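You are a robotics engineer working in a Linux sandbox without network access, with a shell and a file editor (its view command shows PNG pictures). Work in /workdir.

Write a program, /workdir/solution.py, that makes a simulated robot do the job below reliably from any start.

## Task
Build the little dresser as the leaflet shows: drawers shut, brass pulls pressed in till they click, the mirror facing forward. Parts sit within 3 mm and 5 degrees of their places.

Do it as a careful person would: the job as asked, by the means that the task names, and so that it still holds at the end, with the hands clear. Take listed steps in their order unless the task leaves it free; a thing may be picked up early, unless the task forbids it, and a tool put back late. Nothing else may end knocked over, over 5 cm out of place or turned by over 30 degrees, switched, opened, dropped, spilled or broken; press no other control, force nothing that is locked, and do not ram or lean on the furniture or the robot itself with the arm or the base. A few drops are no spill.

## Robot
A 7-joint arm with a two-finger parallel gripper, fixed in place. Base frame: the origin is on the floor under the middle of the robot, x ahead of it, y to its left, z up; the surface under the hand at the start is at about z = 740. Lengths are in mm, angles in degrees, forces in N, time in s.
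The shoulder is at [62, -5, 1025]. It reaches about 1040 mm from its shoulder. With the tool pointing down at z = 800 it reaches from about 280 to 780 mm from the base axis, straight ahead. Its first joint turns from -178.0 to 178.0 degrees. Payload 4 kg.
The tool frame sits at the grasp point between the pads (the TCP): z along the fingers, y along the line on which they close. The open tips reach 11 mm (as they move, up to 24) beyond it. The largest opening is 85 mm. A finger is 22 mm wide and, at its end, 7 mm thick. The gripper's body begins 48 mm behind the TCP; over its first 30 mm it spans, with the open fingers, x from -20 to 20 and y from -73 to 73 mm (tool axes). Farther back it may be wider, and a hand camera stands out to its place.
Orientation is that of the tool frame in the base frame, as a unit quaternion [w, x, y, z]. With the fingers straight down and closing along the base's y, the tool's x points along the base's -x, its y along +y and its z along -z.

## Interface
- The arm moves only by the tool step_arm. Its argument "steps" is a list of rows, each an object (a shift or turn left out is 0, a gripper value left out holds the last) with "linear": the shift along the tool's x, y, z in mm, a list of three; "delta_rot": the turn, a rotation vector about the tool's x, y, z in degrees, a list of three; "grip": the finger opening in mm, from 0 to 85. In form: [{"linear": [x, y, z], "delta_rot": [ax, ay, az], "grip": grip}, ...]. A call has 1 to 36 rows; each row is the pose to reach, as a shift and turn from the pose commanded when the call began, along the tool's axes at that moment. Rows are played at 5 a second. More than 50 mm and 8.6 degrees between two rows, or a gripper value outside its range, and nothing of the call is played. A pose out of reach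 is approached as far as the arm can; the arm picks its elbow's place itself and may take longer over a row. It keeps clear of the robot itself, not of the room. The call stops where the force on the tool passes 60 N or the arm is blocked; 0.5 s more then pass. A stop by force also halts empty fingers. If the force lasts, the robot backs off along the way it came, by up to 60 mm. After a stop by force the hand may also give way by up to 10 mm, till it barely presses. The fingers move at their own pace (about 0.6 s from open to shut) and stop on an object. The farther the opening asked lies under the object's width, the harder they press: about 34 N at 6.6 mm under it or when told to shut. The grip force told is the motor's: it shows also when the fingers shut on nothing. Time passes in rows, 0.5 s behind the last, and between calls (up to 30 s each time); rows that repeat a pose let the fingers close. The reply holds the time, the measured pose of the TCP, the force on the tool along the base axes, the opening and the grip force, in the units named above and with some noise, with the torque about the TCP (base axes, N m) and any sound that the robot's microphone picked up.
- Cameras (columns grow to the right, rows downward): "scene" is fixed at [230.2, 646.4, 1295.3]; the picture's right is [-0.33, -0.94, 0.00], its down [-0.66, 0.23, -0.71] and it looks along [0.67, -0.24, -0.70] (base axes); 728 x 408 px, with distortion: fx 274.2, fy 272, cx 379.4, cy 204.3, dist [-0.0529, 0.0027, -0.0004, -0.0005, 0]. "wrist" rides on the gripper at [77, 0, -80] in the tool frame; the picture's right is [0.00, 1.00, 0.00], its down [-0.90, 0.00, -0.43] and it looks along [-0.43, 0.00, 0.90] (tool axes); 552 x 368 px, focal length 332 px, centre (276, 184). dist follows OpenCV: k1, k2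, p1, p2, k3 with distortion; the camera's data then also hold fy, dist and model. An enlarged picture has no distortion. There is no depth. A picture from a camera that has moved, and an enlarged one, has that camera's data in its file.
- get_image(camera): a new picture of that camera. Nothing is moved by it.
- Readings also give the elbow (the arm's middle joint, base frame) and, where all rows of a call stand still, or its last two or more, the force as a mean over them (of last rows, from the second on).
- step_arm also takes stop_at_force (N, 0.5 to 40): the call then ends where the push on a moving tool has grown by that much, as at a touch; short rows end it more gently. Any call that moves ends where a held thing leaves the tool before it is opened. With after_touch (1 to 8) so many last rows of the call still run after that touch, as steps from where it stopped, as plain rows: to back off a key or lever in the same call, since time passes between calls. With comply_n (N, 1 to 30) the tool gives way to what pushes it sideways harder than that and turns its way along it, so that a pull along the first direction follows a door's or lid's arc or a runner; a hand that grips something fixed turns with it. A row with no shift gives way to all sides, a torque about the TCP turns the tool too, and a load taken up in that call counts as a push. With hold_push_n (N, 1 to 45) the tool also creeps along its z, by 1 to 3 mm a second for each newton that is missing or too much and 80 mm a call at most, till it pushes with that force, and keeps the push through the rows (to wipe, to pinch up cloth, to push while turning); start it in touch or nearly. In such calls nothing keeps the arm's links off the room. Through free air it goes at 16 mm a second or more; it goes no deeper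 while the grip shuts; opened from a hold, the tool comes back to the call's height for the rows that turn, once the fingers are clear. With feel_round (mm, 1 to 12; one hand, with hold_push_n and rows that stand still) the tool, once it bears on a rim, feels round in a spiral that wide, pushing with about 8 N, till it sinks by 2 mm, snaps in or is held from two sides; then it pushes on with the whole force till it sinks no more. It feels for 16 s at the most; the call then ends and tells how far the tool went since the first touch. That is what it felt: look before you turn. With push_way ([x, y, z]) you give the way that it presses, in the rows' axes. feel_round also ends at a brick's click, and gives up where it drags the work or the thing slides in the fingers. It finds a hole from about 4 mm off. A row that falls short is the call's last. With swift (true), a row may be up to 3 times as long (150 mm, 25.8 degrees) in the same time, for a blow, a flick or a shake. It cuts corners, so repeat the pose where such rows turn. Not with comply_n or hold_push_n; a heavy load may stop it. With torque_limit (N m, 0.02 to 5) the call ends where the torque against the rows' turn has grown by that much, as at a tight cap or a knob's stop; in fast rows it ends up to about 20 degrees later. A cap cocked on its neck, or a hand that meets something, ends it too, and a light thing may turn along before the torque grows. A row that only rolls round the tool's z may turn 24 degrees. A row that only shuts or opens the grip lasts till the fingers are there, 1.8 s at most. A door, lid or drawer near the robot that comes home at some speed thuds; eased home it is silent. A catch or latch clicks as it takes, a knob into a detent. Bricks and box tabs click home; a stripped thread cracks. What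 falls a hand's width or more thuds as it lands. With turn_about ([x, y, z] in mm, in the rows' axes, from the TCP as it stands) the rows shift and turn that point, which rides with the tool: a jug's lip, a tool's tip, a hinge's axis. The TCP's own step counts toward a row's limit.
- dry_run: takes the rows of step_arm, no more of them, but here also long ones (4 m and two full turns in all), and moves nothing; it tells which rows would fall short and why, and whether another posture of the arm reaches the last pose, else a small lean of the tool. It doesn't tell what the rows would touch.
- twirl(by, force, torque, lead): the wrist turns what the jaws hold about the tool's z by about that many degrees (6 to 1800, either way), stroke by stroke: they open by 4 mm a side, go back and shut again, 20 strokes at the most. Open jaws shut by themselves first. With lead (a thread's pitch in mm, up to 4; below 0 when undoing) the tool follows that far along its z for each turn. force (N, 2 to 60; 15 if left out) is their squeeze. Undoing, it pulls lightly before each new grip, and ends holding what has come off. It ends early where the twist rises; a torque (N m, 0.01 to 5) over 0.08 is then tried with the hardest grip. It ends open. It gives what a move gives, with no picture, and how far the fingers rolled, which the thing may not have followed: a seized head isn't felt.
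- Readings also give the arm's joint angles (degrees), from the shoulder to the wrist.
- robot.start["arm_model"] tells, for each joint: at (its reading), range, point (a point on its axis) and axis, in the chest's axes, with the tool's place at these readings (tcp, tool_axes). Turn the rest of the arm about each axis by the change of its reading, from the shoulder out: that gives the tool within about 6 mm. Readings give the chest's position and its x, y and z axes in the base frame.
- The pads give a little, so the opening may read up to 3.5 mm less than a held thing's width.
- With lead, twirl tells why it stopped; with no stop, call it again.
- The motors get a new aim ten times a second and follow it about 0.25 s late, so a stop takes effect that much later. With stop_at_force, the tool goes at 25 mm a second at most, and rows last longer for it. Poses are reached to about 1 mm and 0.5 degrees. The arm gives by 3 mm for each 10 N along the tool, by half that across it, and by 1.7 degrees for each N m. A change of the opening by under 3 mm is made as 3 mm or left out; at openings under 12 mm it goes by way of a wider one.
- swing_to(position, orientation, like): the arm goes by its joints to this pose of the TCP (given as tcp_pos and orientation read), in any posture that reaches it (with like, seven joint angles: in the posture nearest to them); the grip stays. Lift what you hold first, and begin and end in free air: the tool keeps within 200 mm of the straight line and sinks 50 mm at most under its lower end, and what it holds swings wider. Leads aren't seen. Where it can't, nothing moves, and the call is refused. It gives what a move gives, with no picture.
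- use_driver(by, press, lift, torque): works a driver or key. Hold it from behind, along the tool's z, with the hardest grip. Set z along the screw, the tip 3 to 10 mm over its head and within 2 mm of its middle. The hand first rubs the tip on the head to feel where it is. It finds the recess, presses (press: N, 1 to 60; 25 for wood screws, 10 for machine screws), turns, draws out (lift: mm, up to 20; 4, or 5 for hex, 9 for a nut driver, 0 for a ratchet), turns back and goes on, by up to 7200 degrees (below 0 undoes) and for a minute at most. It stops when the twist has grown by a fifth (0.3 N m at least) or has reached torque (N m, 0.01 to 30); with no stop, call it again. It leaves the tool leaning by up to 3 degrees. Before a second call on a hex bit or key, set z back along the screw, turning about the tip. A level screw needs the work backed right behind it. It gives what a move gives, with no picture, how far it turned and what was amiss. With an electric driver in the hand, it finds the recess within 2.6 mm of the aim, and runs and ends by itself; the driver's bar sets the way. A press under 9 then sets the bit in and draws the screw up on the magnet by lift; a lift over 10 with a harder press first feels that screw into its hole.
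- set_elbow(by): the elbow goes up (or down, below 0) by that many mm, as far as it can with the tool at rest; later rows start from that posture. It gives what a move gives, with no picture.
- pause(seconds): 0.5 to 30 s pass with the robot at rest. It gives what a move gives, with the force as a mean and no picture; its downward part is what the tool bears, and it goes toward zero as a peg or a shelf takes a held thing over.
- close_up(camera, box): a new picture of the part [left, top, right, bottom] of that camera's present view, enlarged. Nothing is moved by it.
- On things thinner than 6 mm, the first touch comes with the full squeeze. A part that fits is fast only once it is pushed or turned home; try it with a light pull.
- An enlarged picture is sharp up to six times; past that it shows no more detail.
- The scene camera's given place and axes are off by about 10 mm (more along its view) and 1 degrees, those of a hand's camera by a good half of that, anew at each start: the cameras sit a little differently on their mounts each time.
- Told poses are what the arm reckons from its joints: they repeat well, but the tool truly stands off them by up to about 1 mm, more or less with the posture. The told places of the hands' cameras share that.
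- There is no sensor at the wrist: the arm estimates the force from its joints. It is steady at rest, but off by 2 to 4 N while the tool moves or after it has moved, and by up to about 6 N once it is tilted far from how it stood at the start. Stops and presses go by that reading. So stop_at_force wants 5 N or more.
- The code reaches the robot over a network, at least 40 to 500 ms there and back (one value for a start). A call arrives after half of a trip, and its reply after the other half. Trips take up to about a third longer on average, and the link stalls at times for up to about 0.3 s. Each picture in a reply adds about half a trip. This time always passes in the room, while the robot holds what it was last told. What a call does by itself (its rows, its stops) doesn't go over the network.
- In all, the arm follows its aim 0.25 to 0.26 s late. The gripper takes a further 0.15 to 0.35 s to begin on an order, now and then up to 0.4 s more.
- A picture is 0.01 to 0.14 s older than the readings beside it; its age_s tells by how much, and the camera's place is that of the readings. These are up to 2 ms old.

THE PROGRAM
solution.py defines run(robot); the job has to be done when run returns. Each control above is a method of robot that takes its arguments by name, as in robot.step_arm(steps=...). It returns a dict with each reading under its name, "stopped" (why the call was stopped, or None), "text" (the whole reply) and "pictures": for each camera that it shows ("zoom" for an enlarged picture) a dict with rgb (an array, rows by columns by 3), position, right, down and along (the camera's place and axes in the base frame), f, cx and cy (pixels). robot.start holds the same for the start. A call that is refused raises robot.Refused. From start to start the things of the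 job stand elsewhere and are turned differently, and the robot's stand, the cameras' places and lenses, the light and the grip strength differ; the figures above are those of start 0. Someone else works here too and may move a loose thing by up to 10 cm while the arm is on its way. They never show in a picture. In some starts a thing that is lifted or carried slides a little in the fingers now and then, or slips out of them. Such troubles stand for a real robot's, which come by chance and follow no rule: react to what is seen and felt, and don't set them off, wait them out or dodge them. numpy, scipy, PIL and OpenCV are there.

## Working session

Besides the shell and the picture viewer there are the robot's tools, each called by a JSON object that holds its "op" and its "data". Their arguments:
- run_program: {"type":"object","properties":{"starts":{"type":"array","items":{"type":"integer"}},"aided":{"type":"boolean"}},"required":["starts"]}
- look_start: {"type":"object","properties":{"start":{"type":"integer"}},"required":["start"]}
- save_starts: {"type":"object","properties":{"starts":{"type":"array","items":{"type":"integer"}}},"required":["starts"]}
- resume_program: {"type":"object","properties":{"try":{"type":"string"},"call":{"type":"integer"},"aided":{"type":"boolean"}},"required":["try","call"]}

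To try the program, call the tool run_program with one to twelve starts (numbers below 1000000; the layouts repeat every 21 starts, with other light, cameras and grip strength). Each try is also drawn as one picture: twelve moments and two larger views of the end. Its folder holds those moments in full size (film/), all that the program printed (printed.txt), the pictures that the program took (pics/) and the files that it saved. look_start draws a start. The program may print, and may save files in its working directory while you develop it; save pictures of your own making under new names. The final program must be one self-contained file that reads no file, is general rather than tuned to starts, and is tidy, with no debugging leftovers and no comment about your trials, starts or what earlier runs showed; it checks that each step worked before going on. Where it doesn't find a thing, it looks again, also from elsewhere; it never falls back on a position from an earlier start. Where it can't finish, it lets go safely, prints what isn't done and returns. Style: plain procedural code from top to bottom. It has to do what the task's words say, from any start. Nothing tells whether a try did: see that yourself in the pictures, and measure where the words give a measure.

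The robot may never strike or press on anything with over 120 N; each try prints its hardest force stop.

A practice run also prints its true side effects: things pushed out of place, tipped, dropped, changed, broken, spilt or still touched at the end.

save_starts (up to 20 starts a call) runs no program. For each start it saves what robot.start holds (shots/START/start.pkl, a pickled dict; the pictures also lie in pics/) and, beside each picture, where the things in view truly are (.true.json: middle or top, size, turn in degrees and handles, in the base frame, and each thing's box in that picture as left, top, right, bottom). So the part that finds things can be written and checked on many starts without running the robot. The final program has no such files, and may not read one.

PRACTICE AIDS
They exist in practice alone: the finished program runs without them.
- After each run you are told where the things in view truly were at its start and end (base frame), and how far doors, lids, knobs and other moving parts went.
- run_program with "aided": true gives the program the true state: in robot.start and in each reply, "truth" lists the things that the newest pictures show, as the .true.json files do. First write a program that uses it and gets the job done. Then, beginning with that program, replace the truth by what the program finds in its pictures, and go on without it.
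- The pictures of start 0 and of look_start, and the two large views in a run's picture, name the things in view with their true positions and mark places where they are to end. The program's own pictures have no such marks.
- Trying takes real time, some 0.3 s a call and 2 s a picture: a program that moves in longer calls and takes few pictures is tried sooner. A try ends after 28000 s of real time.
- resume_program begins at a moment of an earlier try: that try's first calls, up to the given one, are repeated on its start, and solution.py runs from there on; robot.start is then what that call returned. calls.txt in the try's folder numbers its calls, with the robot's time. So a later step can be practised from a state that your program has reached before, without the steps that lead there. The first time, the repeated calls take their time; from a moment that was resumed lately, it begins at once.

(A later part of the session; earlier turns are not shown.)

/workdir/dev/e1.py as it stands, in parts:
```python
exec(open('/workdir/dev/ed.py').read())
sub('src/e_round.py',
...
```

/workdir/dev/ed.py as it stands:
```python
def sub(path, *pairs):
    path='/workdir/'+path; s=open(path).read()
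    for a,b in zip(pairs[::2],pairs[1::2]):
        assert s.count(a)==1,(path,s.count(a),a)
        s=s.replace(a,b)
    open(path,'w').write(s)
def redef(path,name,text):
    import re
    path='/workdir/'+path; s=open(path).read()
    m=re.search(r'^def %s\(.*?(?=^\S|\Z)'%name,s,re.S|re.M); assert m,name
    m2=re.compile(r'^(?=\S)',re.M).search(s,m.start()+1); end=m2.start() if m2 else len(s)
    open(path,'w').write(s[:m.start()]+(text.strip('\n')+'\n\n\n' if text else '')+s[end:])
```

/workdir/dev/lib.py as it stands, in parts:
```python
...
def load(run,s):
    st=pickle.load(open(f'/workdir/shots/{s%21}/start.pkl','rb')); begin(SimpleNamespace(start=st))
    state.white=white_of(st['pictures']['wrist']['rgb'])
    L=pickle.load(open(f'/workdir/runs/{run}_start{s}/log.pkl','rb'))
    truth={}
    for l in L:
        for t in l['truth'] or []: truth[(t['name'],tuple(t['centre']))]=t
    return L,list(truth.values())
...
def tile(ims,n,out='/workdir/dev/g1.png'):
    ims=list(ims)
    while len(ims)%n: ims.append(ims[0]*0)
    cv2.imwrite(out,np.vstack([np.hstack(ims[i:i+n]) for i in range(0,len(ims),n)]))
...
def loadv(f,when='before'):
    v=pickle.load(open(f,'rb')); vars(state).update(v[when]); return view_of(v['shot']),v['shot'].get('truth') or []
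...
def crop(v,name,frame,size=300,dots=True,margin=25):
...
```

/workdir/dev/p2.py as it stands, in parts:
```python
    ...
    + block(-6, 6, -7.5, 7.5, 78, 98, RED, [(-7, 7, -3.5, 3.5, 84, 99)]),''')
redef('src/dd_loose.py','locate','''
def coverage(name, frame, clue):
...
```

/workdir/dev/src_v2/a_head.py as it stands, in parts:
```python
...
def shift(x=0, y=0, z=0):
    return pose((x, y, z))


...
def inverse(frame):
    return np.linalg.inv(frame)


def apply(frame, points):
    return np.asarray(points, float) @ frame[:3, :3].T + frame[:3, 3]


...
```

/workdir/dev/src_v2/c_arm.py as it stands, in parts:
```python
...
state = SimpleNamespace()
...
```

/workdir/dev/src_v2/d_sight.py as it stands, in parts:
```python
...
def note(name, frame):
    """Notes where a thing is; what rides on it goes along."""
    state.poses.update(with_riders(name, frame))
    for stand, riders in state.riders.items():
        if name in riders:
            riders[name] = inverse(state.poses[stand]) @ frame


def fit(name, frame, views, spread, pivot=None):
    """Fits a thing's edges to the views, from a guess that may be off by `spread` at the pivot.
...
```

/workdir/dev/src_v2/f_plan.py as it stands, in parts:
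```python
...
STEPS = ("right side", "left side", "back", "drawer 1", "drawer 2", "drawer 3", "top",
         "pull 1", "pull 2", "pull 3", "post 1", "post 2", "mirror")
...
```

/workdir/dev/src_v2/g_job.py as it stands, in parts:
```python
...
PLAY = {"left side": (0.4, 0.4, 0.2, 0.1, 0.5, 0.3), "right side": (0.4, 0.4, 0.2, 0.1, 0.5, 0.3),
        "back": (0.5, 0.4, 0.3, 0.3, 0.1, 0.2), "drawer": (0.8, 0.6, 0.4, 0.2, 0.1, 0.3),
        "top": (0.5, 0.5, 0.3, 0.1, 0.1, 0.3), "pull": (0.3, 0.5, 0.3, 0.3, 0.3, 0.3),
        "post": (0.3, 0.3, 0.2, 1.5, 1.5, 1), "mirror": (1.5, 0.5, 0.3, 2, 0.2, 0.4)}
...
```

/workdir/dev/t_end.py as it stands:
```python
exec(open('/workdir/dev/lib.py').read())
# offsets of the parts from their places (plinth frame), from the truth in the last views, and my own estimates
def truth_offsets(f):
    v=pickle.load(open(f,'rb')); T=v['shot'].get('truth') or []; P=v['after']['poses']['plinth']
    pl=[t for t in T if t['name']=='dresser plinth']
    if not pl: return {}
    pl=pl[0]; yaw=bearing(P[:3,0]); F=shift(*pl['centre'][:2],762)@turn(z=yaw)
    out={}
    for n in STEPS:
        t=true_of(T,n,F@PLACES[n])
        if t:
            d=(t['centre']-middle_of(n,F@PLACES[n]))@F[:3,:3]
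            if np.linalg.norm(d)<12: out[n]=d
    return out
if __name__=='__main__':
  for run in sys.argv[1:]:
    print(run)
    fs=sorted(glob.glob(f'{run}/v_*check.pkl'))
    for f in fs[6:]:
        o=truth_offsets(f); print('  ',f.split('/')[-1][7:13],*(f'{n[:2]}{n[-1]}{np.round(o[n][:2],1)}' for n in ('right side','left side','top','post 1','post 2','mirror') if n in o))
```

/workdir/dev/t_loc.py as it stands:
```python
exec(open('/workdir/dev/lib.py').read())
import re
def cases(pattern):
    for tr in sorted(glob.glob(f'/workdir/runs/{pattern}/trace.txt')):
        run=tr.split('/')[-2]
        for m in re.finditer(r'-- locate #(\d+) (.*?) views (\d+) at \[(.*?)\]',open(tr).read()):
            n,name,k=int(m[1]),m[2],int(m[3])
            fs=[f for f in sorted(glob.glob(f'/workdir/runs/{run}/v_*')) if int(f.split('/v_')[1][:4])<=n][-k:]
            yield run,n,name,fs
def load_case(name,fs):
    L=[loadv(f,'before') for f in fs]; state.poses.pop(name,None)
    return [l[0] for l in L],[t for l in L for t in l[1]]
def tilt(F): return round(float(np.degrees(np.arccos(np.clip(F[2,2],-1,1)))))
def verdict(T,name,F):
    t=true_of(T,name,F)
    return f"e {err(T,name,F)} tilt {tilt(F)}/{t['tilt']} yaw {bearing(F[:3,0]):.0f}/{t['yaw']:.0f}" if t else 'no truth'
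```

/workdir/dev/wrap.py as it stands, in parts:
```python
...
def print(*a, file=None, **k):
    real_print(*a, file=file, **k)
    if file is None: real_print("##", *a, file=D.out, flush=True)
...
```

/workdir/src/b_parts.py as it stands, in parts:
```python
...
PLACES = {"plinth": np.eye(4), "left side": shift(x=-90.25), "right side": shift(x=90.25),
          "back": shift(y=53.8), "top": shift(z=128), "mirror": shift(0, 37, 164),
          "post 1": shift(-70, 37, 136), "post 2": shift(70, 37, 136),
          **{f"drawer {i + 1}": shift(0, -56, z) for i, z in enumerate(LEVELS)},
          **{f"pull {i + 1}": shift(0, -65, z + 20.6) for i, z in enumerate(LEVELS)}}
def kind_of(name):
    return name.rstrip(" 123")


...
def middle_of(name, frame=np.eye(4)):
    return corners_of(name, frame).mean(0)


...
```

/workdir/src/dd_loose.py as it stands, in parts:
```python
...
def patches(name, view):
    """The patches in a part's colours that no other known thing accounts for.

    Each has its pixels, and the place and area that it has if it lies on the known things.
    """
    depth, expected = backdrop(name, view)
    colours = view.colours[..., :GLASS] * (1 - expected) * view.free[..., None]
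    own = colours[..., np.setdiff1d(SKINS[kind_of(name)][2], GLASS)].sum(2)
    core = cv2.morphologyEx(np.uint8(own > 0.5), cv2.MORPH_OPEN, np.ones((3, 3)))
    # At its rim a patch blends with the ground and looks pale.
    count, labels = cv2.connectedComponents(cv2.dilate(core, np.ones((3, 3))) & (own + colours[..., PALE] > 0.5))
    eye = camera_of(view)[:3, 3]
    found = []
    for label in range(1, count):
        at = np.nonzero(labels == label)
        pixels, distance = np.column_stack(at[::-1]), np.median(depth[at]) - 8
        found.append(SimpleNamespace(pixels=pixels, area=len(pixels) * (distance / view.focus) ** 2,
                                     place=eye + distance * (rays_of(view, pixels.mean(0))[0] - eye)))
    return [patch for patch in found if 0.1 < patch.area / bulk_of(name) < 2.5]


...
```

View /workdir/dev/g1.png

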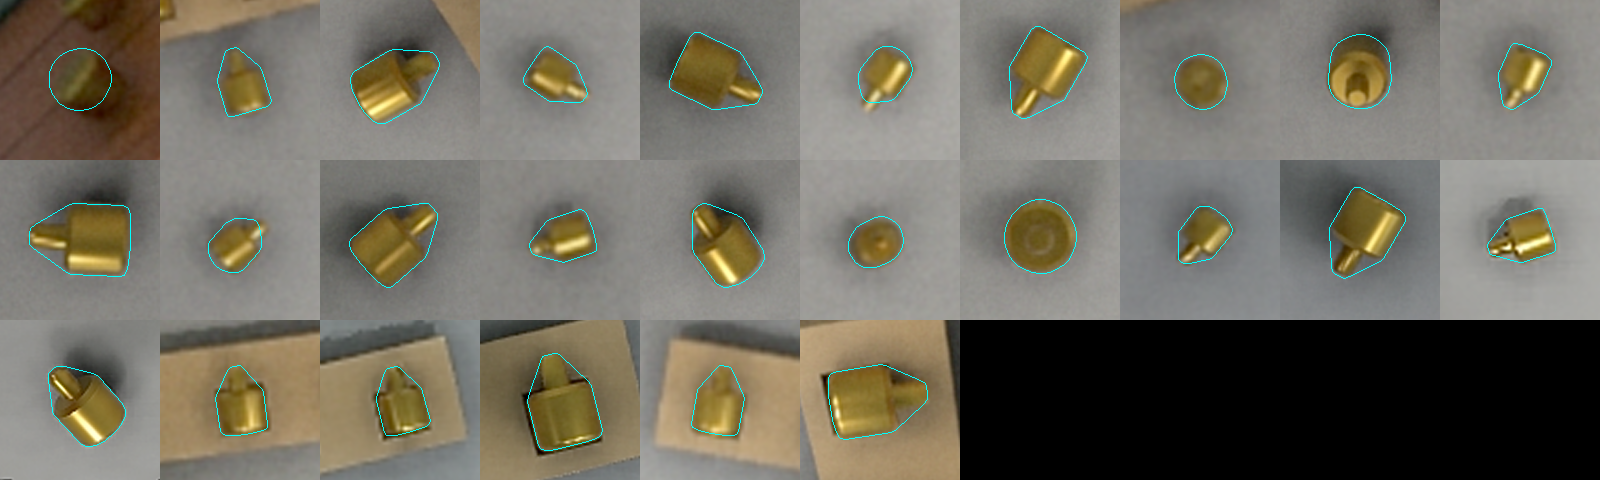

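```bash
cd /workdir && export OMP_NUM_THREADS=1 && python3 - <<'E'
exec(open('dev/ed.py').read())
sub('src/dd_loose.py','cv2.dilate(core, np.ones((3, 3)))','cv2.dilate(core, np.ones((5, 5)))')
E
python3 dev/t2.py 2>&1 | grep -v refine | cut -c10-200 | awk '{print $1,$2,$6,$7,$(NF-11),$(NF-10),$(NF-9),$(NF-8),$(NF-7),$(NF-6),$(NF-5),$(NF-1)}'; sleep 400; cat dev/o1.txt | wc -l
```

```text
105 409 d293 -0.14 up -57', 'e [ 1.2 0.1 -6.8] 89/93')
106 392 d389 0.68 0', 'e [ 0.2 -1.2 0. ] -95/84')
106 408 d162 0.66 0', 'e [ 0.5 -0.7 0. ] -95/84')
106 462 d392 0.63 up 0', 'e [1.4 0.8 0. ] 129/130')
106 480 d162 0.76 up 0', 'e [1.1 0.6 0. ] 130/130')
106 514 d392 0.53 up 0', 'e [-0.5 1.6 0. ] 30/30')
106 530 d162 0.79 up 0', 'e [-0.6 1.2 0. ] 30/30')
106 579 d384 0.71 up 90', 'e [ 1.4 0. -0.2] -174/88')
106 595 d159 0.67 up 90', 'e [ 0.2 -0. 1.1] -76/88')
106 641 d396 0.66 up 0', 'e [-0.9 2.2 0. ] 50/49')
106 658 d162 0.80 up 0', 'e [-0.5 1.4 0. ] 49/49')
106 771 d389 0.53 0', 'e [ 1.3 -0.3 0. ] -162/19')
106 788 d162 0.73 0', 'e [ 1. -0.2 0. ] -162/19')
106 822 d394 0.72 up 0', 'e [-0.8 -0.2 0. ] -5/174')
106 835 d162 0.67 up 0', 'e [-0.5 -0.6 0. ] -7/174')
106 914 d400 0.66 up 90', 'e [ 0.7 -0. 0.9] -120/54')
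106 934 d159 0.71 'axis up 90', 'e [-0.5 -0. 0.5] -26/54')
107 391 d391 0.68 0', 'e [ 0.4 -0.4 0. ] 104/103')
107 409 d161 0.82 0', 'e [ 0.3 -0.4 0. ] 103/103')
110 310 d391 0.69 0', 'e [ 0.2 -0.9 0. ] -1/0')
110 325 d162 0.81 0', 'e [ 0.2 -0.9 0. ] -0/0')
114 458 d385 0.52 up 0', 'e [ 0.6 -0.6 0.5] -98/-99')
115 372 d386 0.63 'axis up 0', 'e [1.4 0.4 0.6] -35/-37')
115 387 d163 0.74 'axis up 0', 'e [1.4 0.8 0.4] -37/-37')
116 361 d385 0.53 up 0', 'e [ 1.1 -1.6 0.6] -100/-100')
116 377 d160 0.76 up 0', 'e [ 0.4 -0.8 0.6] -100/-100')
161
```

```bash
cd /workdir && grep -c NONE dev/o1.txt; tail -1 dev/o1.txt; for k in side mirror back post; do echo "-- $k"; grep "$k" dev/o1.txt | grep -E "^[0-9]+ [0-9]+ (right |left )?$k" | cut -c1-110; done
```

```text
69
good 89 of 160
-- side
0 0 right side -x0 h29 r629 plh,rak | [-45 w76] -1 4s
0 1 left side +z4 h95 r665 rak | -2 0s
1 0 right side -x13 h33 r482 plh,rak | [-34 w76] -1 4s
1 1 left side -x4 h28 r551 rak | NONE-283 4s
2 0 right side -x0 h30 r588 plh,rak | [-45 w76] -1 4s
2 1 left side -x0 h29 r760 rak | NONE-207 4s
3 0 right side +x16 h21 r642 rak | NONE-312 2s
3 1 left side -x15 h42 r659 rak | -7 0s
4 0 right side -y45 h85 r573  | -11 0s
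4 1 left side +x0 h29 r568 rak,top | [-50 w47*] [-36 w10] -1 6s
5 0 right side -x12 h26 r480 plh | [-40 w76] -1 4s
5 1 left side +x1 h29 r405 rak,top | [-51 w76] -1 4s
6 0 right side -x0 h29 r467 plh,rak,top | [-49 w47*] -13 4s
6 1 left side +x0 h29 r609 rak | [-49 w47*] [-22 w10] -1 7s
7 0 right side +x0 h30 r408 plh | [-42 w76] -1 3s
7 1 left side +x9 h22 r665 plh | [-39 w76] -1 4s
8 0 right side -y30 h53 r543 plh,rak | [-43 w10*] [-70 w10*] [-50 w10*] [-70 w10*] [-50 w10*] [-70 w10*] 19s
8 1 left side +x0 h29 r554 plh,rak | [-55 w47*] [-27 w10] -1 7s
9 0 right side +x0 h29 r406 rak,top | [-45 w76] -1 4s
9 1 left side -x0 h29 r506 rak | NONE-227 4s
10 0 right side +x25 h33 r611 plh,rak,lee | NONE-213 4s
10 1 left side -x5 h27 r525 plh,rak,top | NONE-200 3s
11 0 right side +x11 h16 r622 rak | NONE-226 2s
11 1 left side -x0 h29 r609 rak | [-44 w76] -1 3s
12 0 right side +x14 h23 r503 rak | NONE-206 3s
12 1 left side +x42 h76 r509 rak,bak | [-25 w10] -6 5s
13 0 right side +x0 h30 r673 plh | [-42 w76] -1 4s
13 1 left side -x0 h29 r601 rak | [-39 w76] -1 4s
14 0 right side -x0 h30 r459 plh | [-46 w76] -1 4s
14 1 left side -x0 h29 r588 rak | [-42 w76] -1 4s
15 0 right side +z1 h75 r442  | -1 0s
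15 1 left side +z13 h80 r701 rak | [-13 w10] -1 4s
16 0 right side +z39 h96 r587 rak | -18 0s
16 1 left side +x0 h29 r566 rak | NONE-209 4s
17 0 right side +z42 h84 r624 plh | [-16 w10] -1 4s
17 1 left side +z0 h75 r597  | -1 0s
18 0 right side -x10 h23 r627 rak | [-48 w47*] -1 3s
18 1 left side +z17 h92 r691 rak,bak | -1 0s
19 0 right side +x16 h23 r607 rak | NONE-201 3s
19 1 left side +x0 h29 r655 rak | [-49 w47*] [-63 w10*] [-42 w10*] [-62 w10*] [-42 w10*] [-62 w10*] 16s
-- mirror
0 17 mirror +y13 h21 r820 rak | NONE-202 3s
0 18 mirror -y0 h25 r773 rak | [-74 w12*] [-17 w8] -1 8s
1 17 mirror +y41 h36 r427 rak,rie | [-33 w8] -1 6s
1 18 mirror -y0 h25 r635 rak | [-63 w12*] [-15 w8] -1 7s
2 18 mirror +y0 h25 r799 rak | NONE-309 3s
2 19 mirror -y0 h25 r808 rak | [-64 w12*] [-22 w8] -1 8s
3 18 mirror +y0 h25 r732 rak | [-64 w12*] -1 4s
3 19 mirror +y0 h4 r474  | [-64 w12*] -1 2s
4 17 mirror -y0 h25 r716 rak | NONE-329 3s
4 18 mirror -y0 h25 r716 rak | [-63 w12*] [-78 w8*] [-43 w8*] [-26 w8] -1 13s
5 17 mirror +y2 h25 r497 plh,rak | [-58 w12*] [-17 w8] -1 9s
5 18 mirror -y0 h25 r573 rak | [-70 w12*] [-16 w8] -1 7s
6 17 mirror +y17 h23 r741 rak | NONE-279 3s
6 18 mirror +z7 h50 r512  | -11 0s
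7 17 mirror +y18 h20 r724 rak | [-48 w12*] [-16 w8] -1 8s
7 18 mirror +y0 h25 r637 rak | [-47 w12*] -1 4s
8 17 mirror +z3 h71 r585 rak | -1 0s
8 18 mirror -y0 h25 r518 plh,rak | [-64 w12*] [-17 w8] -1 10s
9 17 mirror +y0 h25 r527 rak | [-55 w12*] -6 4s
9 18 mirror +z13 h70 r595 rak | -1 0s
10 17 mirror -y0 h25 r727 rak | [-64 w12*] [-17 w8] -1 7s
10 18 mirror -y0 h25 r737 rak | [-64 w12*] [-17 w8] -1 7s
11 18 mirror +y13 h16 r789 rak | [-48 w12*] -7 3s
11 19 mirror -y0 h25 r698 rak | [-64 w12*] [-16 w8] -1 7s
12 17 mirror +z5 h71 r619 rak | -1 0s
12 18 mirror -y13 h25 r470 rak | [-52 w12*] -3 4s
13 17 mirror +z9 h65 r717 rak | -5 0s
13 18 mirror -y0 h25 r681 rak | [-64 w12*] [-17 w8] -2 7s
14 19 mirror +y2 h173 r564 top | [-49 w12*] -1 4s
14 20 mirror +z6 h50 r707  | -1 0s
15 17 mirror +z1 h71 r758 rak | -16 0s
15 18 mirror +z24 h68 r741 rak | -6 0s
16 17 mirror +z2 h71 r510 rak | -1 0s
16 18 mirror +y0 h25 r502 rak | [-49 w12*] [-16 w8] -1 9s
17 17 mirror +z15 h56 r672 rak | -5 0s
17 18 mirror -y0 h25 r757 rak | [-68 w12*] [-26 w8] -5 7s
18 17 mirror -y0 h25 r683 rak | [-63 w12*] [-20 w8] -1 7s
18 18 mirror +z3 h57 r745 rak | -2 0s
19 17 mirror +x20 h93 r698 rak | -2 0s
19 18 mirror +y14 h21 r816 rak | NONE-221 3s
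-- back
0 2 back +z2 h84 r766 rak | NONE-221 2s
0 3 back +z0 h84 r703 rak | -2 1s
1 2 back +y0 h24 r504 rak,top | NONE-205 1s
1 3 back -y0 h24 r610 rak | NONE-217 1s
2 2 back -y0 h24 r698 rak | NONE-221 1s
2 3 back +z17 h82 r744 rak | -16 1s
3 2 back -y0 h24 r756 rak | NONE-276 1s
3 3 back +y0 h24 r709 rak | NONE-214 2s
4 2 back +y0 h24 r694 rak | NONE-270 1s
4 3 back -y10 h21 r367 plh | NONE-261 1s
5 2 back -y0 h3 r292 plh | NONE-203 1s
5 3 back +y0 h24 r556 rak | NONE-206 1s
6 2 back -y15 h24 r571 plh,rak | NONE-226 1s
6 3 back +y0 h24 r596 rak | NONE-204 1s
7 2 back -y0 h24 r605 rak,top | NONE-301 1s
7 3 back +y0 h24 r621 rak | NONE-269 1s
8 2 back -y8 h24 r684 rak | NONE-206 1s
8 3 back +z7 h80 r530 rak | -2 1s
9 2 back -y0 h24 r586 rak,mir | NONE-215 1s
9 3 back +z0 h84 r500 rak | -2 1s
10 2 back -y0 h24 r746 rak | NONE-218 1s
10 3 back -y0 h24 r665 rak | NONE-209 1s
11 2 back +z2 h84 r660 rak | -2 1s
11 3 back +y0 h23 r541 rak,top | NONE-273 1s
12 2 back -y0 h24 r606 rak | NONE-268 1s
12 3 back +y9 h17 r298 plh | NONE-215 1s
13 2 back -y0 h24 r648 rak | NONE-226 1s
13 3 back +z2 h84 r758 rak | -4 1s
14 2 back +z14 h62 r535 lee | -2 1s
14 3 back +y20 h54 r466 plh,rie,lee | NONE-210 2s
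15 2 back +y0 h24 r693 rak | NONE-217 1s
15 3 back +y0 h24 r753 rak | NONE-204 1s
16 2 back +z1 h70 r569 rak | -2 1s
16 3 back +y0 h24 r484 plh,rak,rie | NONE-227 2s
17 2 back -y0 h24 r759 rak | NONE-214 1s
17 3 back +y7 h16 r702 plh,rak | NONE-292 1s
18 2 back -y0 h24 r699 rak | NONE-260 1s
18 3 back +y0 h24 r628 rak,top | NONE-204 1s
19 2 back +y0 h24 r693 rak,mir | NONE-250 1s
19 3 back -y0 h24 r688 rak,mir | NONE-265 1s
-- post
0 15 post 1 -y27 h9 r406  | [-37 w12] 0 1s
0 16 post 2 -x43 h9 r505  | NONE-215 0s
1 15 post 1 +x12 h7 r642  | NONE-251 1s
1 16 post 2 +y36 h9 r497  | NONE-273 1s
2 16 post 1 +y15 h8 r744  | [-28 w12] -2 1s
2 17 post 2 -y8 h8 r752  | [-24 w12] -2 1s
3 16 post 1 +x45 h18 r703 por | [-44 w12] -2 1s
3 17 post 2 +x1 h6 r574  | NONE-258 1s
4 15 post 1 +x28 h18 r712 por | NONE-243 1s
4 16 post 2 -y1 h7 r438  | NONE-225 1s
5 15 post 1 -y1 h7 r544  | [-26 w12] -2 1s
5 16 post 2 -y28 h19 r714 por | [-21 w12] -2 1s
6 15 post 1 +z0 h49 r736  | -2 0s
6 16 post 2 +x43 h9 r473  | NONE-205 1s
7 15 post 1 +x16 h8 r713  | NONE-217 1s
7 16 post 2 -y22 h9 r499  | [-34 w12] -2 1s
8 15 post 1 +x32 h23 r655 pur,por | [-23 w12] -1 2s
8 16 post 2 -y9 h8 r745  | NONE-233 1s
9 15 post 1 +y35 h9 r731  | NONE-267 1s
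9 16 post 2 +y13 h8 r300  | NONE-215 1s
10 15 post 1 -x26 h24 r746 por | NONE-249 2s
10 16 post 2 -x14 h18 r799 por | NONE-204 2s
11 16 post 1 +x11 h15 r501 por | [-15 w12] 0 1s
11 17 post 2 +x0 h6 r482  | [-22 w12] 0 1s
12 15 post 1 -y1 h7 r418  | [-22 w12] 0 1s
12 16 post 2 +y12 h8 r637  | [-31 w12] 0 1s
13 15 post 1 -x13 h7 r429  | NONE-205 1s
13 16 post 2 -x40 h9 r658  | NONE-223 1s
14 17 post 1 -y23 h9 r570  | [-49 w12] -2 1s
14 18 post 2 -y13 h17 r720 por | [-37 w12] -2 2s
15 15 post 1 +y19 h9 r678  | [-30 w12] -2 1s
15 16 post 2 -x40 h9 r656  | NONE-216 1s
16 15 post 1 +x45 h19 r638 por | [-27 w12] 0 2s
16 16 post 2 -y44 h9 r559 pur | NONE-203 0s
17 15 post 1 +y1 h7 r740 por | NONE-265 1s
17 16 post 2 -x23 h177 r636 top | NONE-253 3s
18 15 post 1 -x0 h6 r755  | NONE-286 1s
18 16 post 2 +y10 h176 r471 top | [-23 w12] -2 2s
19 15 post 1 +y0 h22 r766 por | NONE-303 1s
19 16 post 2 +x40 h9 r689  | NONE-202 1s
```

```bash
cd /workdir && export OMP_NUM_THREADS=1 && python3 dev/t_end.py runs/024_start1{06,07,09,10,11,12,13} | grep -E "runs|mirro|top"; ls runs/024_start109 | grep -v "^[vco]_"; cat runs/024_start109/printed.txt | tail -5; cat shots/0/pics/000_scene.true.json | head -c 2500
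```

```text
runs/024_start106
   top_ch rie[-0.2 -0.2] lee[0.4 0.2] top[0.2 1. ]
   pull1_ rie[-0.2  0.2] lee[ 0.4 -0.2] top[0.1 1. ]
   pull2_ rie[-0.   1.4] lee[-0.5  0.8] top[0.1 1. ]
   pull3_ rie[-0.   1.6] lee[-0.5  0.5] top[0.1 1. ]
   post1_ rie[0.  0.8] lee[-0.5  1.4] top[0.2 1. ] po1[0.2 2.1]
   post2_ rie[0.  0.7] lee[-0.4  1.5] top[0.3 2. ] po1[0.2 2.3] po2[0.8 1.5]
   mirror rie[0.  0.6] lee[-0.4  1.6] top[0.3 2. ] po1[0.3 2.3] po2[0.8 1.5] mir[1.9 1.2]
runs/024_start107
   top_ch rie[0.2 0.3] lee[0.4 0.9] top[ 0. -0.]
   pull1_ rie[0.1 1.1] lee[0.4 0.1] top[-0.   1.4]
   pull2_ rie[0.2 0.6] lee[0.4 0.6] top[-0.   1.4]
   pull3_ rie[0.2 0.9] lee[0.4 0.3] top[-0.   1.4]
   post1_ rie[0.2 0.5] lee[0.4 0.7] top[-0.   1.4] po1[-0.4  1.1]
   post2_ rie[0.2 0.5] lee[0.4 0.7] top[-0.   1.4] po1[-0.4  1.1] po2[-0.4  1.2]
   mirror rie[0.2 0.4] lee[0.4 0.8] top[-0.   1.4] po1[-0.4  1.2] po2[0.3 0.5] mir[1.  1.2]
runs/024_start109
   top_ch rie[-0.3  0.3] lee[-0.2 -0.2] top[0.1 1. ]
   pull1_ rie[-0.2 -0.5] lee[-0.2  0.5] top[0.1 1. ]
   pull2_ rie[-0.2  0.5] lee[-0.2  0.5] top[0.1 1. ]
   pull3_ rie[-0.2  0.9] lee[-0.2  0.2] top[0.1 1. ]
   post1_ rie[-0.2  1.5] lee[-0.2 -0.4] top[0.1 1. ] po1[0.3 1.6]
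   post2_ rie[-0.2  1.2] lee[-0.2 -0.1] top[0.1 2. ] po1[0.5 1.8] po2[0.8 2.3]
   mirror rie[-0.2  1.3] lee[-0.2 -0.3] top[0.1 2. ] po1[0.4 1.7] po2[0.7 1.4] mir[0.5 1. ]
runs/024_start110
   top_ch rie[-0.   0.4] lee[0.8 0.1] top[ 0. -0.]
   pull1_ rie[-0.  -0.1] lee[-0.  1.] top[0.4 0.9]
   pull2_ rie[-0.   0.3] lee[-0.1  0.6] top[0.4 0.9]
   pull3_ rie[-0.   0.5] lee[-0.1  0.4] top[-0.5  1.3]
   post1_ rie[-0.   0.7] lee[-0.1  0.2] top[-0.5  1.3] po1[-0.3  1.5]
   post2_ rie[-0.   0.4] lee[-0.1  0.6] top[-0.5  1.3] po1[-0.1  1.7] po2[-0.6  2.5]
   mirror rie[-0.   0.5] lee[-0.1  0.5] top[-0.5  1.3] po1[-0.2  1.6] po2[-0.6  2.6] mir[0.  1.9]
runs/024_start111
   top_ch rie[-0.5 -0.2] lee[-0.6  0.1] top[-1.  -0.1]
   pull1_ rie[-0.6  0.1] lee[0.4 0.9] top[-0.1  1. ]
   pull2_ rie[-0.6  0.3] lee[0.4 0.8] top[-0.1  1. ]
   pull3_ rie[-0.6  0.5] lee[0.4 0.5] top[-0.1  1. ]
   post1_ rie[-0.6  0.9] lee[0.4 0.1] top[-0.1  1. ] po1[-1.   1.6]
   post2_ rie[-0.6  0.7] lee[0.4 0.4] top[-0.1  1. ] po1[0.1 1.9] po2[-0.6  1.7]
   mirror rie[-0.6  0.8] lee[0.4 0.3] top[-0.1  1. ] po1[-0.8  0.7] po2[0.3 2. ] mir[-1.4  2.2]
runs/024_start112
   top_ch rie[ 0.2 -0. ] lee[0.1 0.1] top[-0.1  1. ]
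   pull1_ rie[0.2 0.8] lee[0.  0.2] top[-0.1  1. ]
   pull2_ rie[0.2 0.7] lee[0.  0.3] top[-0.1  1. ]
   pull3_ rie[0.2 0.5] lee[0.  0.5] top[-0.1  1. ]
   post1_ rie[0.2 0.1] lee[0.1 1. ] top[-0.1  1. ] po1[-0.4  1.4]
   post2_ rie[ 0.2 -0. ] lee[0.1 1.1] top[-0.1  1. ] po1[-0.3  1.5] po2[0.1 1.7]
   mirror rie[ 0.2 -0.3] lee[0.1 1.3] top[-0.1  1. ] po1[-0.2  1.7] po2[0.2 1.5] mir[-2.  2.]
runs/024_start113
   top_ch rie[ 0.2 -0.7] lee[0.3 0.7] top[0. 0.]
   pull1_ rie[0.2 0.3] lee[ 0.3 -0.2] top[0. 0.]
   pull2_ rie[0.2 0.2] lee[ 0.3 -0.2] top[-0.1  1. ]
   pull3_ rie[0.2 0.4] lee[ 0.2 -0.3] top[-0.1  1. ]
   post1_ rie[ 0.2 -0.6] lee[0.3 0.7] top[-0.1  1. ] po1[0.5 1.8]
   post2_ rie[ 0.2 -0.6] lee[0.3 0.6] top[-0.1  1. ] po1[0.4 1.7] po2[-0.2  0.4]
   mirror rie[ 0.2 -0.6] lee[0.3 0.6] top[-0.1  1. ] po1[0.4 1.7] po2[0.8 0.5] mir[1.6 1.2]
calls.txt
film
film.png
pics
prep.pkl
printed.txt
solution.py
trace.txt
The dresser is built.
calls 485 real 1994 s
{"time_s": 0.0, "things": [{"name": "dresser plinth", "centre": [467.0, 203.0, 751.0], "size": [216.0, 140.0, 22.0], "yaw": 93.0, "tilt": 0, "foot_top_z": [740.0, 762.0], "box": [465, 225, 578, 306]}, {"name": "left dresser side", "centre": [592.0, 455.0, 821.0], "size": [17.0, 120.0, 149.0], "yaw": -99.0, "tilt": 0, "foot_top_z": [746.0, 895.0], "box": [394, 194, 417, 271]}, {"name": "right dresser side", "centre": [584.0, 398.0, 821.0], "size": [17.0, 120.0, 149.0], "yaw": -99.0, "tilt": 0, "foot_top_z": [746.0, 895.0], "box": [419, 191, 446, 266]}, {"name": "back panel", "centre": [601.0, 526.0, 810.0], "size": [179.0, 6.0, 127.0], "yaw": -9.0, "tilt": 4, "foot_top_z": [746.0, 874.0], "box": [364, 196, 385, 289]}, {"name": "little drawer", "centre": [344.0, -77.0, 760.0], "size": [188.0, 40.0, 112.0], "yaw": -102.0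, "tilt": 90, "foot_top_z": [740.0, 780.0], "box": [597, 237, 703, 295]}, {"name": "little drawer", "centre": [505.0, -41.0, 760.0], "size": [188.0, 40.0, 112.0], "yaw": -95.0, "tilt": 90, "foot_top_z": [740.0, 780.0], "box": [542, 199, 630, 249]}, {"name": "little drawer", "centre": [435.0, -302.0, 760.0], "size": [188.0, 40.0, 112.0], "yaw": -168.0, "tilt": 90, "foot_top_z": [740.0, 780.0], "box": [621, 188, 707, 250]}, {"name": "dresser top", "centre": [370.0, 519.0, 758.0], "size": [212.0, 138.0, 36.0], "yaw": 82.0, "tilt": 0, "foot_top_z": [740.0, 776.0], "box": [357, 303, 490, 409]}, {"name": "mirror post", "centre": [602.0, -209.0, 793.0], "size": [12.0, 15.0, 98.0], "yaw": -114.0, "tilt": 0, "foot_top_z": [744.0, 842.0], "box": [592, 164, 613, 189]}, {"name": "mirror post", "centre": [582.0, -254.0, 793.0], "size": [12.0, 15.0, 98.0], "yaw": -114.0, "tilt": 0, "foot_top_z": [744.0, 842.0], "box": [607, 164, 630, 189]}, {"name": "framed mirror", "centre": [610.0, 585.0, 796.0], "size": [158.0, 8.0, 100.0], "yaw": -9.0, "tilt": 0, "foot_top_z": [746.0, 846.0], "box": [342, 216, 355, 284]}, {"name": "brass pull", "centre": [617.0, 44.0, 755.0], "size": [16.0, 16.0, 22.0], "yaw": -91.0, "tilt": 90, "foot_top_z": [747.0, 763.0], "box": [527, 200, 534, 208]}, {"name": "brass pull", "centre": [616.0, 4.0, 755.0], "size": [16.0, 16.0, 22.0], "yaw": -91.0, "tilt": 90, "foot_top_z": [747.0, 763.0], "box": [537, 198, 545, 204]}, {"name": "brass pull", "centre": [615.0, -36.0, 755.0], "size": [16.0, 16.0, 22.0], "yaw": -91.0, "tilt": 90, "foot_top_z": [747.0, 763.0], "box": [548, 195, 555, 201]}, {"name": "post holder", "centre": [592.0, -231.0, 7
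```

```bash
cd /workdir && for s in 106 107 109 110 111 112 113; do echo "= $s"; awk '/== mirror/,/== xx/' runs/024_start$s/trace.txt | grep -E "plan|mirror (_stock|t_held|check)|slid|placed|post . resser" | cut -c1-120 | awk '/post/{p=p" | "$2$3" "$(NF-3)" "$(NF-2)" "$(NF-1); next} {if(p!="")print "     "p; p=""; print}' | head -14; done
```

```text
= 106
-- plan #1047 mirror -1 w8 tool [  9.   0. 100. 180.   0.   0.]  0s
 v1055 mirror _stock 0.89/436 0.1 -1.1 -0.1 -0.8 -0.0 0.2 e 0.6 -0.7 -0.5 -0.1
 v1066 mirror t_held 0.96/207 0.0 -0.1 -0.3 0.2 0.4 0.0 e -1.0 1.5 -10.5 0.3
-- slid mirror [-1.2  0.   9.5  0.  -0.1 -0. ]
      | post1 -0.4 1.6 -1.9 | post2 -0.3 1.2 -1.3
 v1069 mirror t_held 0.96/205 0.1 -0.1 -0.4 0.4 0.3 0.1 e -1.0 1.6 -9.6 0.2
      | post1 -0.4 1.5 -1.8 | post2 -0.3 1.2 -1.5
 v1072 mirror t_held 0.98/192 0.1 -0.0 -0.3 0.5 0.2 0.2 e -1.2 1.8 -10.4 -0.6 tilt 1
      | post1 -0.4 1.5 -2.1 | post2 -0.3 1.1 -1.8
 v1078 mirror t_held 0.88/164 0.1 -0.1 -0.5 0.3 0.2 0.2 e -1.3 1.3 -9.7 -0.7 tilt 1
      | post1 -0.1 0.9 -2.1 | post2 0.3 1.0 -1.8
 v1082 mirror check 0.89/130 1.1 0.4 -0.4 0.6 -0.1 -0.3 e -0.2 1.7 -2.4 -0.7
   placed mirror [ 2.71  2.1  -1.1   0.37  0.47 -0.61]
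= 107
-- plan #562 mirror -5 w8 tool [-36.   0. 100.   0. 160.   0.]  0s
 v569 mirror _stock 0.94/417 0.1 -0.5 0.0 -0.3 0.0 -0.1 e 1.2 -0.4 -0.7 -0.5
 v580 mirror t_held 0.90/259 0.9 -0.0 0.0 0.1 -0.4 -0.2 e 0.8 0.0 -0.7 0.4
      | post1 0.7 0.6 -1.5 | post2 1.9 0.0 -1.0
 v583 mirror t_held 0.89/228 0.9 0.2 -0.3 -0.2 0.1 -0.4 e 0.8 1.2 -0.9 0.5 tilt 1
      | post1 0.8 0.3 -2.0 | post2 1.9 -0.2 -1.4
 v586 mirror t_held 0.84/134 1.1 0.1 0.1 0.2 0.1 0.1 e 0.6 0.1 -1.6 -0.1
      | post1 1.4 0.5 -2.1 | post2 2.1 0.2 -1.4
 v592 mirror t_held 0.75/90 0.8 -0.0 0.1 -0.2 -0.0 -0.1 e 0.9 0.2 -1.4 0.5
      | post1 1.3 0.7 -1.9 | post2 1.8 0.9 -1.3
 v596 mirror check 0.94/113 0.1 -0.8 0.1 -0.6 -0.2 -0.2 e 0.6 0.1 -1.5 0.1
   placed mirror [ 1.22  0.95 -0.36 -0.86  0.39 -0.34]
= 109
-- plan #438 mirror -9 w8 tool [-36.   0. 100.   0. 155.   0.]  0s
 v445 mirror _stock 0.90/496 0.3 -0.1 -0.1 -0.1 0.0 -0.1 e 0.5 -0.4 -0.4 -0.5
 v458 mirror t_held 0.92/406 -0.4 -0.3 -0.2 0.1 0.1 0.1 e 1.2 -0.8 -0.9 -0.2
      | post1 -1.3 -0.8 -0.6 | post2 -0.7 -0.7 -0.5
 v461 mirror t_held 0.91/411 -0.4 -0.3 -0.2 0.0 0.1 0.0 e 1.3 -0.9 -0.8 -0.6
      | post1 -0.5 -0.8 -1.0 | post2 0.1 -0.7 -0.9
 v464 mirror t_held 0.90/324 0.0 0.3 0.0 -0.7 0.1 -0.8 e 0.9 0.9 -1.4 0.9
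      | post1 0.3 -0.4 -1.2 | post2 0.7 -0.5 -1.1
 v470 mirror t_held 0.92/199 -0.3 -0.1 -0.3 0.1 0.4 -0.0 e 0.9 -0.5 -0.9 -0.0 tilt 1
      | post1 -0.1 -0.9 -1.2 | post2 0.4 0.2 -1.1
 v474 mirror check 0.86/160 -0.1 -0.2 0.1 -0.1 -0.1 -0.3 e -0.1 0.0 -1.1 -0.2
   placed mirror [-0.5   1.43 -0.55 -0.27 -0.21  0.03]
= 110
-- plan #493 mirror -1 w8 tool [  9.   0. 100. 180.   0.   0.]  0s
 v499 mirror _stock 0.97/379 0.2 -1.2 0.1 -0.8 -0.0 0.2 e 0.8 -0.7 -0.3 -0.1
 v509 mirror t_held 0.98/176 0.2 0.1 -0.2 -0.4 0.4 -0.1 e -0.3 -0.5 -6.8 -0.3
-- slid mirror [-1.6  0.   5.4  0.  -0.  -0. ]
      | post1 0.1 -0.5 -1.4 | post2 0.9 -1.4 -1.6
 v512 mirror t_held 0.97/197 0.1 0.2 0.1 -0.1 0.7 -0.1 e -0.3 -0.6 -6.7 0.2 tilt 1
      | post1 -0.2 -0.7 -1.8 | post2 0.7 -1.2 -2.1
 v515 mirror t_held 0.98/186 0.1 0.1 -0.0 -0.2 0.5 -0.1 e -0.3 -0.7 -7.1 0.3 tilt 1
      | post1 -0.3 -0.5 -1.8 | post2 0.5 -1.0 -2.2
 v521 mirror t_held 0.97/171 0.1 0.1 0.0 -0.0 0.4 0.1 e -0.6 -0.1 -6.5 0.1
      | post1 -0.7 -0.7 -1.8 | post2 0.4 -1.4 -2.2
 v525 mirror check 0.89/164 0.6 -0.5 -0.0 -0.1 -0.2 -0.2 e -0.0 -1.3 -2.1 -0.0
   placed mirror [ 1.69  0.48 -0.06  0.43 -0.05  0.01]
= 111
-- plan #504 mirror -1 w8 tool [  0.   0. 100.   0. 175.   0.]  0s
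 v511 mirror _stock 0.93/390 0.7 0.2 -0.0 0.1 0.1 -0.1 e 0.9 -0.8 -0.0 -0.5
 v522 mirror t_held 0.90/223 -0.8 -0.1 -0.2 0.1 0.0 -0.0 e 1.1 0.6 -1.6 0.2
-- slid mirror [ 0.6  0.   6.1  0.  -0.2  0. ]
      | post1 -0.6 0.6 -1.0 | post2 0.4 0.8 -0.9
 v525 mirror t_held 0.90/223 -0.7 -0.0 -0.0 0.1 -0.1 -0.1 e 1.1 1.6 -2.0 0.3
      | post1 -1.3 0.5 -1.1 | post2 0.5 0.8 -0.9
 v528 mirror t_held 0.91/225 -0.6 -0.1 -0.0 0.1 0.4 -0.1 e 0.3 1.0 -1.5 0.3
      | post1 -0.5 0.8 -1.6 | post2 1.3 1.0 -1.5
 v534 mirror t_held 0.84/192 -0.9 -0.4 -0.0 0.3 0.0 0.3 e 1.2 0.1 -1.4 -0.7
      | post1 0.0 1.5 -1.8 | post2 -0.0 2.5 -1.5
 v538 mirror check 0.74/150 -0.8 -0.2 0.1 1.1 0.2 -0.9 e 0.6 1.1 -1.7 0.9
   placed mirror [-1.11  3.12  0.09  1.46  0.22  0.75]
= 112
-- plan #461 mirror -2 w8 tool [-18.   0. 100.   0. 175.   0.]  0s
 v468 mirror _stock 0.85/406 1.4 -0.6 -0.0 -0.6 0.0 -0.1 e 0.4 -0.8 -0.7 -0.2
 v480 mirror t_held 0.90/175 -1.2 -0.3 0.1 -0.2 0.3 -0.0 e 2.1 0.5 -1.1 0.4
      | post1 1.0 0.4 -2.4 | post2 0.9 0.4 -1.2
 v483 mirror t_held 0.85/183 -1.2 -0.4 0.1 -0.2 0.7 0.1 e 1.8 -0.1 -1.5 0.2
      | post1 1.1 0.5 -2.6 | post2 1.0 0.4 -1.4
 v486 mirror t_held 0.90/162 -1.1 -0.2 0.1 0.0 0.2 -0.1 e 2.8 0.1 -0.9 -0.1
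      | post1 1.1 0.5 -2.2 | post2 1.0 0.4 -1.2
 v492 mirror t_held 0.79/132 -1.1 -0.4 0.1 0.0 0.0 0.2 e 1.9 0.1 -1.2 -0.2
      | post1 1.5 0.4 -2.2 | post2 1.7 0.4 -1.3
 v496 mirror check 0.67/145 -1.4 -0.9 -0.1 -0.7 -0.1 0.1 e 2.6 -0.3 -1.9 -0.5
   placed mirror [ 1.27  1.18 -0.65 -0.97  0.34 -0.04]
= 113
-- plan #433 mirror -1 w8 tool [  9.   0. 100. 180.   0.   0.]  0s
 v439 mirror _stock 0.92/382 0.1 0.5 -0.0 0.4 -0.0 -0.1 e -0.2 0.5 -0.0 0.2
 v450 mirror t_held 0.90/178 -1.0 0.0 0.0 0.2 0.4 0.1 e -0.8 0.4 -1.0 -0.3
      | post1 -0.1 0.4 -1.1 | post2 0.4 -0.7 -1.0
 v453 mirror t_held 0.93/183 -0.8 0.1 0.2 0.2 1.0 0.1 e -0.3 0.1 -0.7 0.2 tilt 1
      | post1 -0.3 0.2 -1.8 | post2 0.2 -0.8 -1.9
 v456 mirror t_held 0.96/188 -0.6 0.0 0.1 -0.0 0.5 0.1 e -0.2 -0.6 -0.6 0.2 tilt 1
      | post1 -0.3 0.2 -1.9 | post2 0.2 -0.8 -1.9
 v462 mirror t_held 0.86/154 -0.2 -0.1 0.1 -0.2 0.1 0.1 e -0.8 -0.6 -0.8 0.0
      | post1 -0.9 -0.3 -1.8 | post2 -0.5 -0.6 -1.7
 v466 mirror check 0.85/150 0.2 -0.1 0.0 -0.3 -0.2 0.0 e -1.5 -0.4 -1.7 -0.1
   placed mirror [ 1.02 -0.1  -0.43 -0.11 -0.02 -0.53]
```

```bash
cd /workdir && export OMP_NUM_THREADS=1 && cat > dev/t2.py <<'E'
exec(open('/workdir/dev/t_end.py').read().split("if __name__")[0])
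for s in (106,107,109,110,111,112,113):
    fs=sorted(glob.glob(f'/workdir/runs/024_start{s}/v_*'))
    o=truth_offsets(fs[-1]); print(s,*(f'{n[:2]}{n[-1]}{np.round(d,1)}' for n,d in o.items()))
    v=pickle.load(open(fs[-1],'rb')); print('     plinth est z',v['after']['poses']['plinth'][2,3].round(1),[ (t['name'][-6:],t['foot_top_z']) for t in v['shot']['truth'] if t['name'] in('dresser top','mirror post','framed mirror','back panel','left dresser side')])
E
python3 dev/t2.py
```

```text
106 rie[ 0.   0.7 -0.5] lee[-0.4  1.5 -0.5] bak[ 0.4  0.8 -0.5] dr1[ 0.6 -0.2  0. ] dr2[-1.2  1.1  0. ] dr3[-1.2  1.1  0. ] top[0.3 2.  0. ] pu2[-1.4  0.4  0.4] pu3[-1.4  0.4  0.4] po1[0.2 2.2 0. ] po2[0.8 1.5 0. ] mir[1.9 1.2 0. ]
     plinth est z 761.4 [('r side', [748.0, 897.0]), (' panel', [762.0, 889.0]), ('er top', [890.0, 926.0]), ('r post', [898.0, 996.0]), ('r post', [898.0, 996.0]), ('mirror', [926.0, 1026.0])]
107 rie[ 0.2  0.3 -0.5] lee[ 0.4  0.9 -0.5] bak[ 0.2  0.7 -0.5] dr1[ 0.8 -0.2  0. ] dr2[1.5 0.5 0. ] dr3[0.1 0.5 0. ] top[-0.   1.4  0. ] pu1[0.6 0.1 0.4] pu2[0.6 0.1 0.4] pu3[0.6 0.1 0.4] po1[-0.4  1.2  0. ] po2[0.4 0.4 0. ] mir[1.1 1.2 0. ]
     plinth est z 760.9 [('r side', [748.0, 897.0]), (' panel', [762.0, 889.0]), ('er top', [890.0, 926.0]), ('r post', [898.0, 996.0]), ('r post', [898.0, 996.0]), ('mirror', [926.0, 1026.0])]
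109 rie[-0.2  1.2 -0.5] lee[-0.2 -0.1 -0.5] bak[-0.3  0.3 -0.5] dr1[-0.6  0.   0. ] dr2[-0.5  1.   0. ] dr3[-0.5  1.   0. ] top[0.1 2.  0. ] pu1[-0.6 -0.1  0.4] pu2[-0.6 -0.1  0.4] pu3[-0.6 -0.1  0.4] po1[0.5 1.8 0. ] po2[0.7 1.3 0. ] mir[0.6 1.  0. ]
     plinth est z 762.5 [('r side', [748.0, 897.0]), (' panel', [762.0, 889.0]), ('er top', [890.0, 926.0]), ('r post', [898.0, 996.0]), ('r post', [898.0, 996.0]), ('mirror', [926.0, 1026.0])]
110 rie[-0.   0.3 -0.5] lee[-0.1  0.6 -0.5] bak[ 0.9  0.3 -0.5] dr1[1.4 0.5 0. ] dr2[0.5 1.  0. ] dr3[-0.8  0.5  0. ] top[-0.5  1.3  0. ] pu1[ 1.  -0.4  0.4] pu2[0.1 0.  0.4] pu3[0.1 0.  0.4] po1[-0.1  1.8  0. ] po2[-0.6  2.5  0. ] mir[0.1 1.9 0. ]
     plinth est z 761.5 [('r side', [748.0, 897.0]), (' panel', [762.0, 889.0]), ('er top', [890.0, 926.0]), ('r post', [898.0, 996.0]), ('r post', [898.0, 996.0]), ('mirror', [926.0, 1026.0])]
111 rie[-0.6  0.7 -0.5] lee[ 0.4  0.3 -0.5] bak[ 0.7 -0.2 -0.5] dr1[1.2 0.1 0. ] dr2[-0.8 -0.2  0. ] dr3[1.2 0.1 0. ] top[-0.1  1.   0. ] pu1[1.2 0.5 0.4] pu2[-0.8  0.3  0.4] pu3[1.2 0.5 0.4] po1[-0.8  0.7  0. ] po2[0.4 1.9 0. ] mir[-1.3  2.2  0. ]
     plinth est z 761.5 [('r side', [748.0, 897.0]), (' panel', [762.0, 889.0]), ('er top', [890.0, 926.0]), ('r post', [898.0, 996.0]), ('r post', [898.0, 996.0]), ('mirror', [926.0, 1026.0])]
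112 rie[ 0.2 -0.1 -0.5] lee[ 0.1  1.2 -0.5] bak[ 0.7  0.4 -0.5] dr1[-1.4  0.9  0. ] dr2[-0.4  0.9  0. ] dr3[-1.4  0.9  0. ] top[-0.1  1.   0. ] pu1[-1.7  0.7  0.4] pu2[-0.7  0.7  0.4] pu3[-1.7  0.7  0.4] po1[-0.3  1.6  0. ] po2[0.2 1.7 0. ] mir[-2.1  2.   0. ]
     plinth est z 761.8 [('r side', [748.0, 897.0]), (' panel', [762.0, 889.0]), ('er top', [890.0, 926.0]), ('r post', [898.0, 996.0]), ('r post', [898.0, 996.0]), ('mirror', [926.0, 1026.0])]
113 rie[ 0.2 -0.6 -0.5] lee[ 0.3  0.6 -0.5] bak[-0.4  0.3 -0.5] dr1[-0.4 -0.   0. ] dr2[0.6 0.  0. ] dr3[-0.4 -0.   0. ] top[-0.1  1.   0. ] pu1[-0.8 -0.2  0.4] pu2[ 0.2 -0.1  0.4] pu3[-0.8 -0.2  0.4] po1[0.5 1.8 0. ] po2[0.8 0.5 0. ] mir[1.6 1.2 0. ]
     plinth est z 761.3 [('r side', [748.0, 897.0]), (' panel', [762.0, 889.0]), ('er top', [890.0, 926.0]), ('r post', [898.0, 996.0]), ('r post', [898.0, 996.0]), ('mirror', [926.0, 1026.0])]
```

```bash
cd /workdir && export OMP_NUM_THREADS=1 && cat > dev/t2.py <<'E'
exec(open('/workdir/dev/t_end.py').read().split("if __name__")[0])
ims=[]
for s in (106,107,109,110,111,112,113):
    fs=sorted(glob.glob(f'/workdir/runs/024_start{s}/v_*'))
    o=truth_offsets(fs[-1]); print(s,'true mirror',o['mirror'][:2].round(1),'posts',((o['post 1']+o['post 2'])/2)[:2].round(1))
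    k=max(i for i,f in enumerate(fs) if 'check' in f)
    for f in fs[k:]:
        v,T=loadv(f); P=state.poses['plinth']
        for n in STEPS: note(n,P@PLACES[n]@shift(y=1.2*(STEPS.index(n)>5)))
        fr,sh,_=fit('plinth',P,[v],(1.5,1.5,1,.15,.15,.7)); note('plinth',fr)
        r={}
        for n in ('post 1','post 2','mirror'):
            g,sh,_=fit(n,state.poses[n],[v],np.maximum(PLAY[kind_of(n)],.3)); r[n]=(middle_of(n,g)-middle_of(n,fr@PLACES[n]))@fr[:3,:3]
        print('    cam',apply(inverse(P),v.told[:3,3]).round(),'mirror',r['mirror'][:2].round(1),'posts',((r['post 1']+r['post 2'])/2)[:2].round(1),f'{sh:.2f}')
        ims.append(crop(v,'mirror',g,260))
tile(ims,8)
E
python3 dev/t2.py
```

```text
106 true mirror [1.9 1.2] posts [0.5 1.9]
    cam [ 91.  40. 425.] mirror [1.9 0.9] posts [0.3 1.3] 0.83
    cam [  2. -33. 479.] mirror [2.6 1.1] posts [0.2 1.3] 0.84
    cam [173. -82. 431.] mirror [1.1 1.5] posts [0.1 1.2] 0.41
    cam [-178.  -43.  435.] mirror [3.1 0.3] posts [0.4 1.3] 0.64
107 true mirror [1.1 1.2] posts [0.  0.8]
    cam [-158.   40.  381.] mirror [0.8 1.2] posts [0.2 1.3] 0.96
    cam [ 38.  14. 477.] mirror [0.8 1.1] posts [0.1 1.2] 0.96
    cam [  9. 190. 432.] mirror [0.3 1.3] posts [0.2 1.3] 0.86
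    cam [ 122. -144.  433.] mirror [-0.5  1.8] posts [0.1 1.4] 0.54
109 true mirror [0.6 1. ] posts [0.6 1.5]
    cam [-174.   39.  365.] mirror [-0.   1.2] posts [0.  1.2] 0.87
    cam [ 27. -21. 478.] mirror [-0.3  1.1] posts [-0.2  1.2] 0.83
    cam [158. 100. 433.] mirror [-0.9  0.7] posts [0.  1.2] 0.60
    cam [ -59. -178.  433.] mirror [-0.1  1.4] posts [0.  1.2] 0.66
110 true mirror [0.1 1.9] posts [-0.3  2.1]
    cam [ 91.  36. 421.] mirror [0.6 0.8] posts [0.1 1.2] 0.91
    cam [ 33. -23. 478.] mirror [0. 1.] posts [-0.1  1.2] 0.82
    cam [146. 115. 434.] mirror [-0.5  0.8] posts [-0.1  1.2] 0.93
    cam [ -32. -189.  432.] mirror [0.1 1.6] posts [0.  1.2] 0.57
111 true mirror [-1.3  2.2] posts [-0.2  1.3]
    cam [-92.  35. 413.] mirror [0.  1.3] posts [-0.2  2.2] 0.91
    cam [-33. -13. 478.] mirror [-0.5  1. ] posts [0.4 1.3] 0.79
    cam [  -8. -189.  433.] mirror [-0.   1.6] posts [-0.2  1.1] 0.57
    cam [-114.  147.  434.] mirror [0.3 1. ] posts [0.1 1.2] 0.87
112 true mirror [-2.1  2. ] posts [-0.   1.6]
    cam [-105.   40.  407.] mirror [-0.1  1.1] posts [0.7 1.2] 0.71
    cam [-27. -12. 479.] mirror [-0.2  1.1] posts [0.4 1.3] 0.70
    cam [  25. -184.  434.] mirror [0.  1.5] posts [-0.   1.2] 0.47
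    cam [-133.  131.  433.] mirror [0.3 1.1] posts [0.2 1.3] 0.88
113 true mirror [1.6 1.2] posts [0.6 1.1]
    cam [ 89.  35. 413.] mirror [0.1 1.2] posts [0.1 2.1] 0.85
    cam [ 35.   5. 478.] mirror [0.1 1. ] posts [0.1 1.1] 0.90
    cam [ 33. 184. 434.] mirror [0.6 1.2] posts [0.1 1.2] 0.80
    cam [  96. -163.  432.] mirror [-0.2  1.2] posts [-0.2  1.1] 0.54
```

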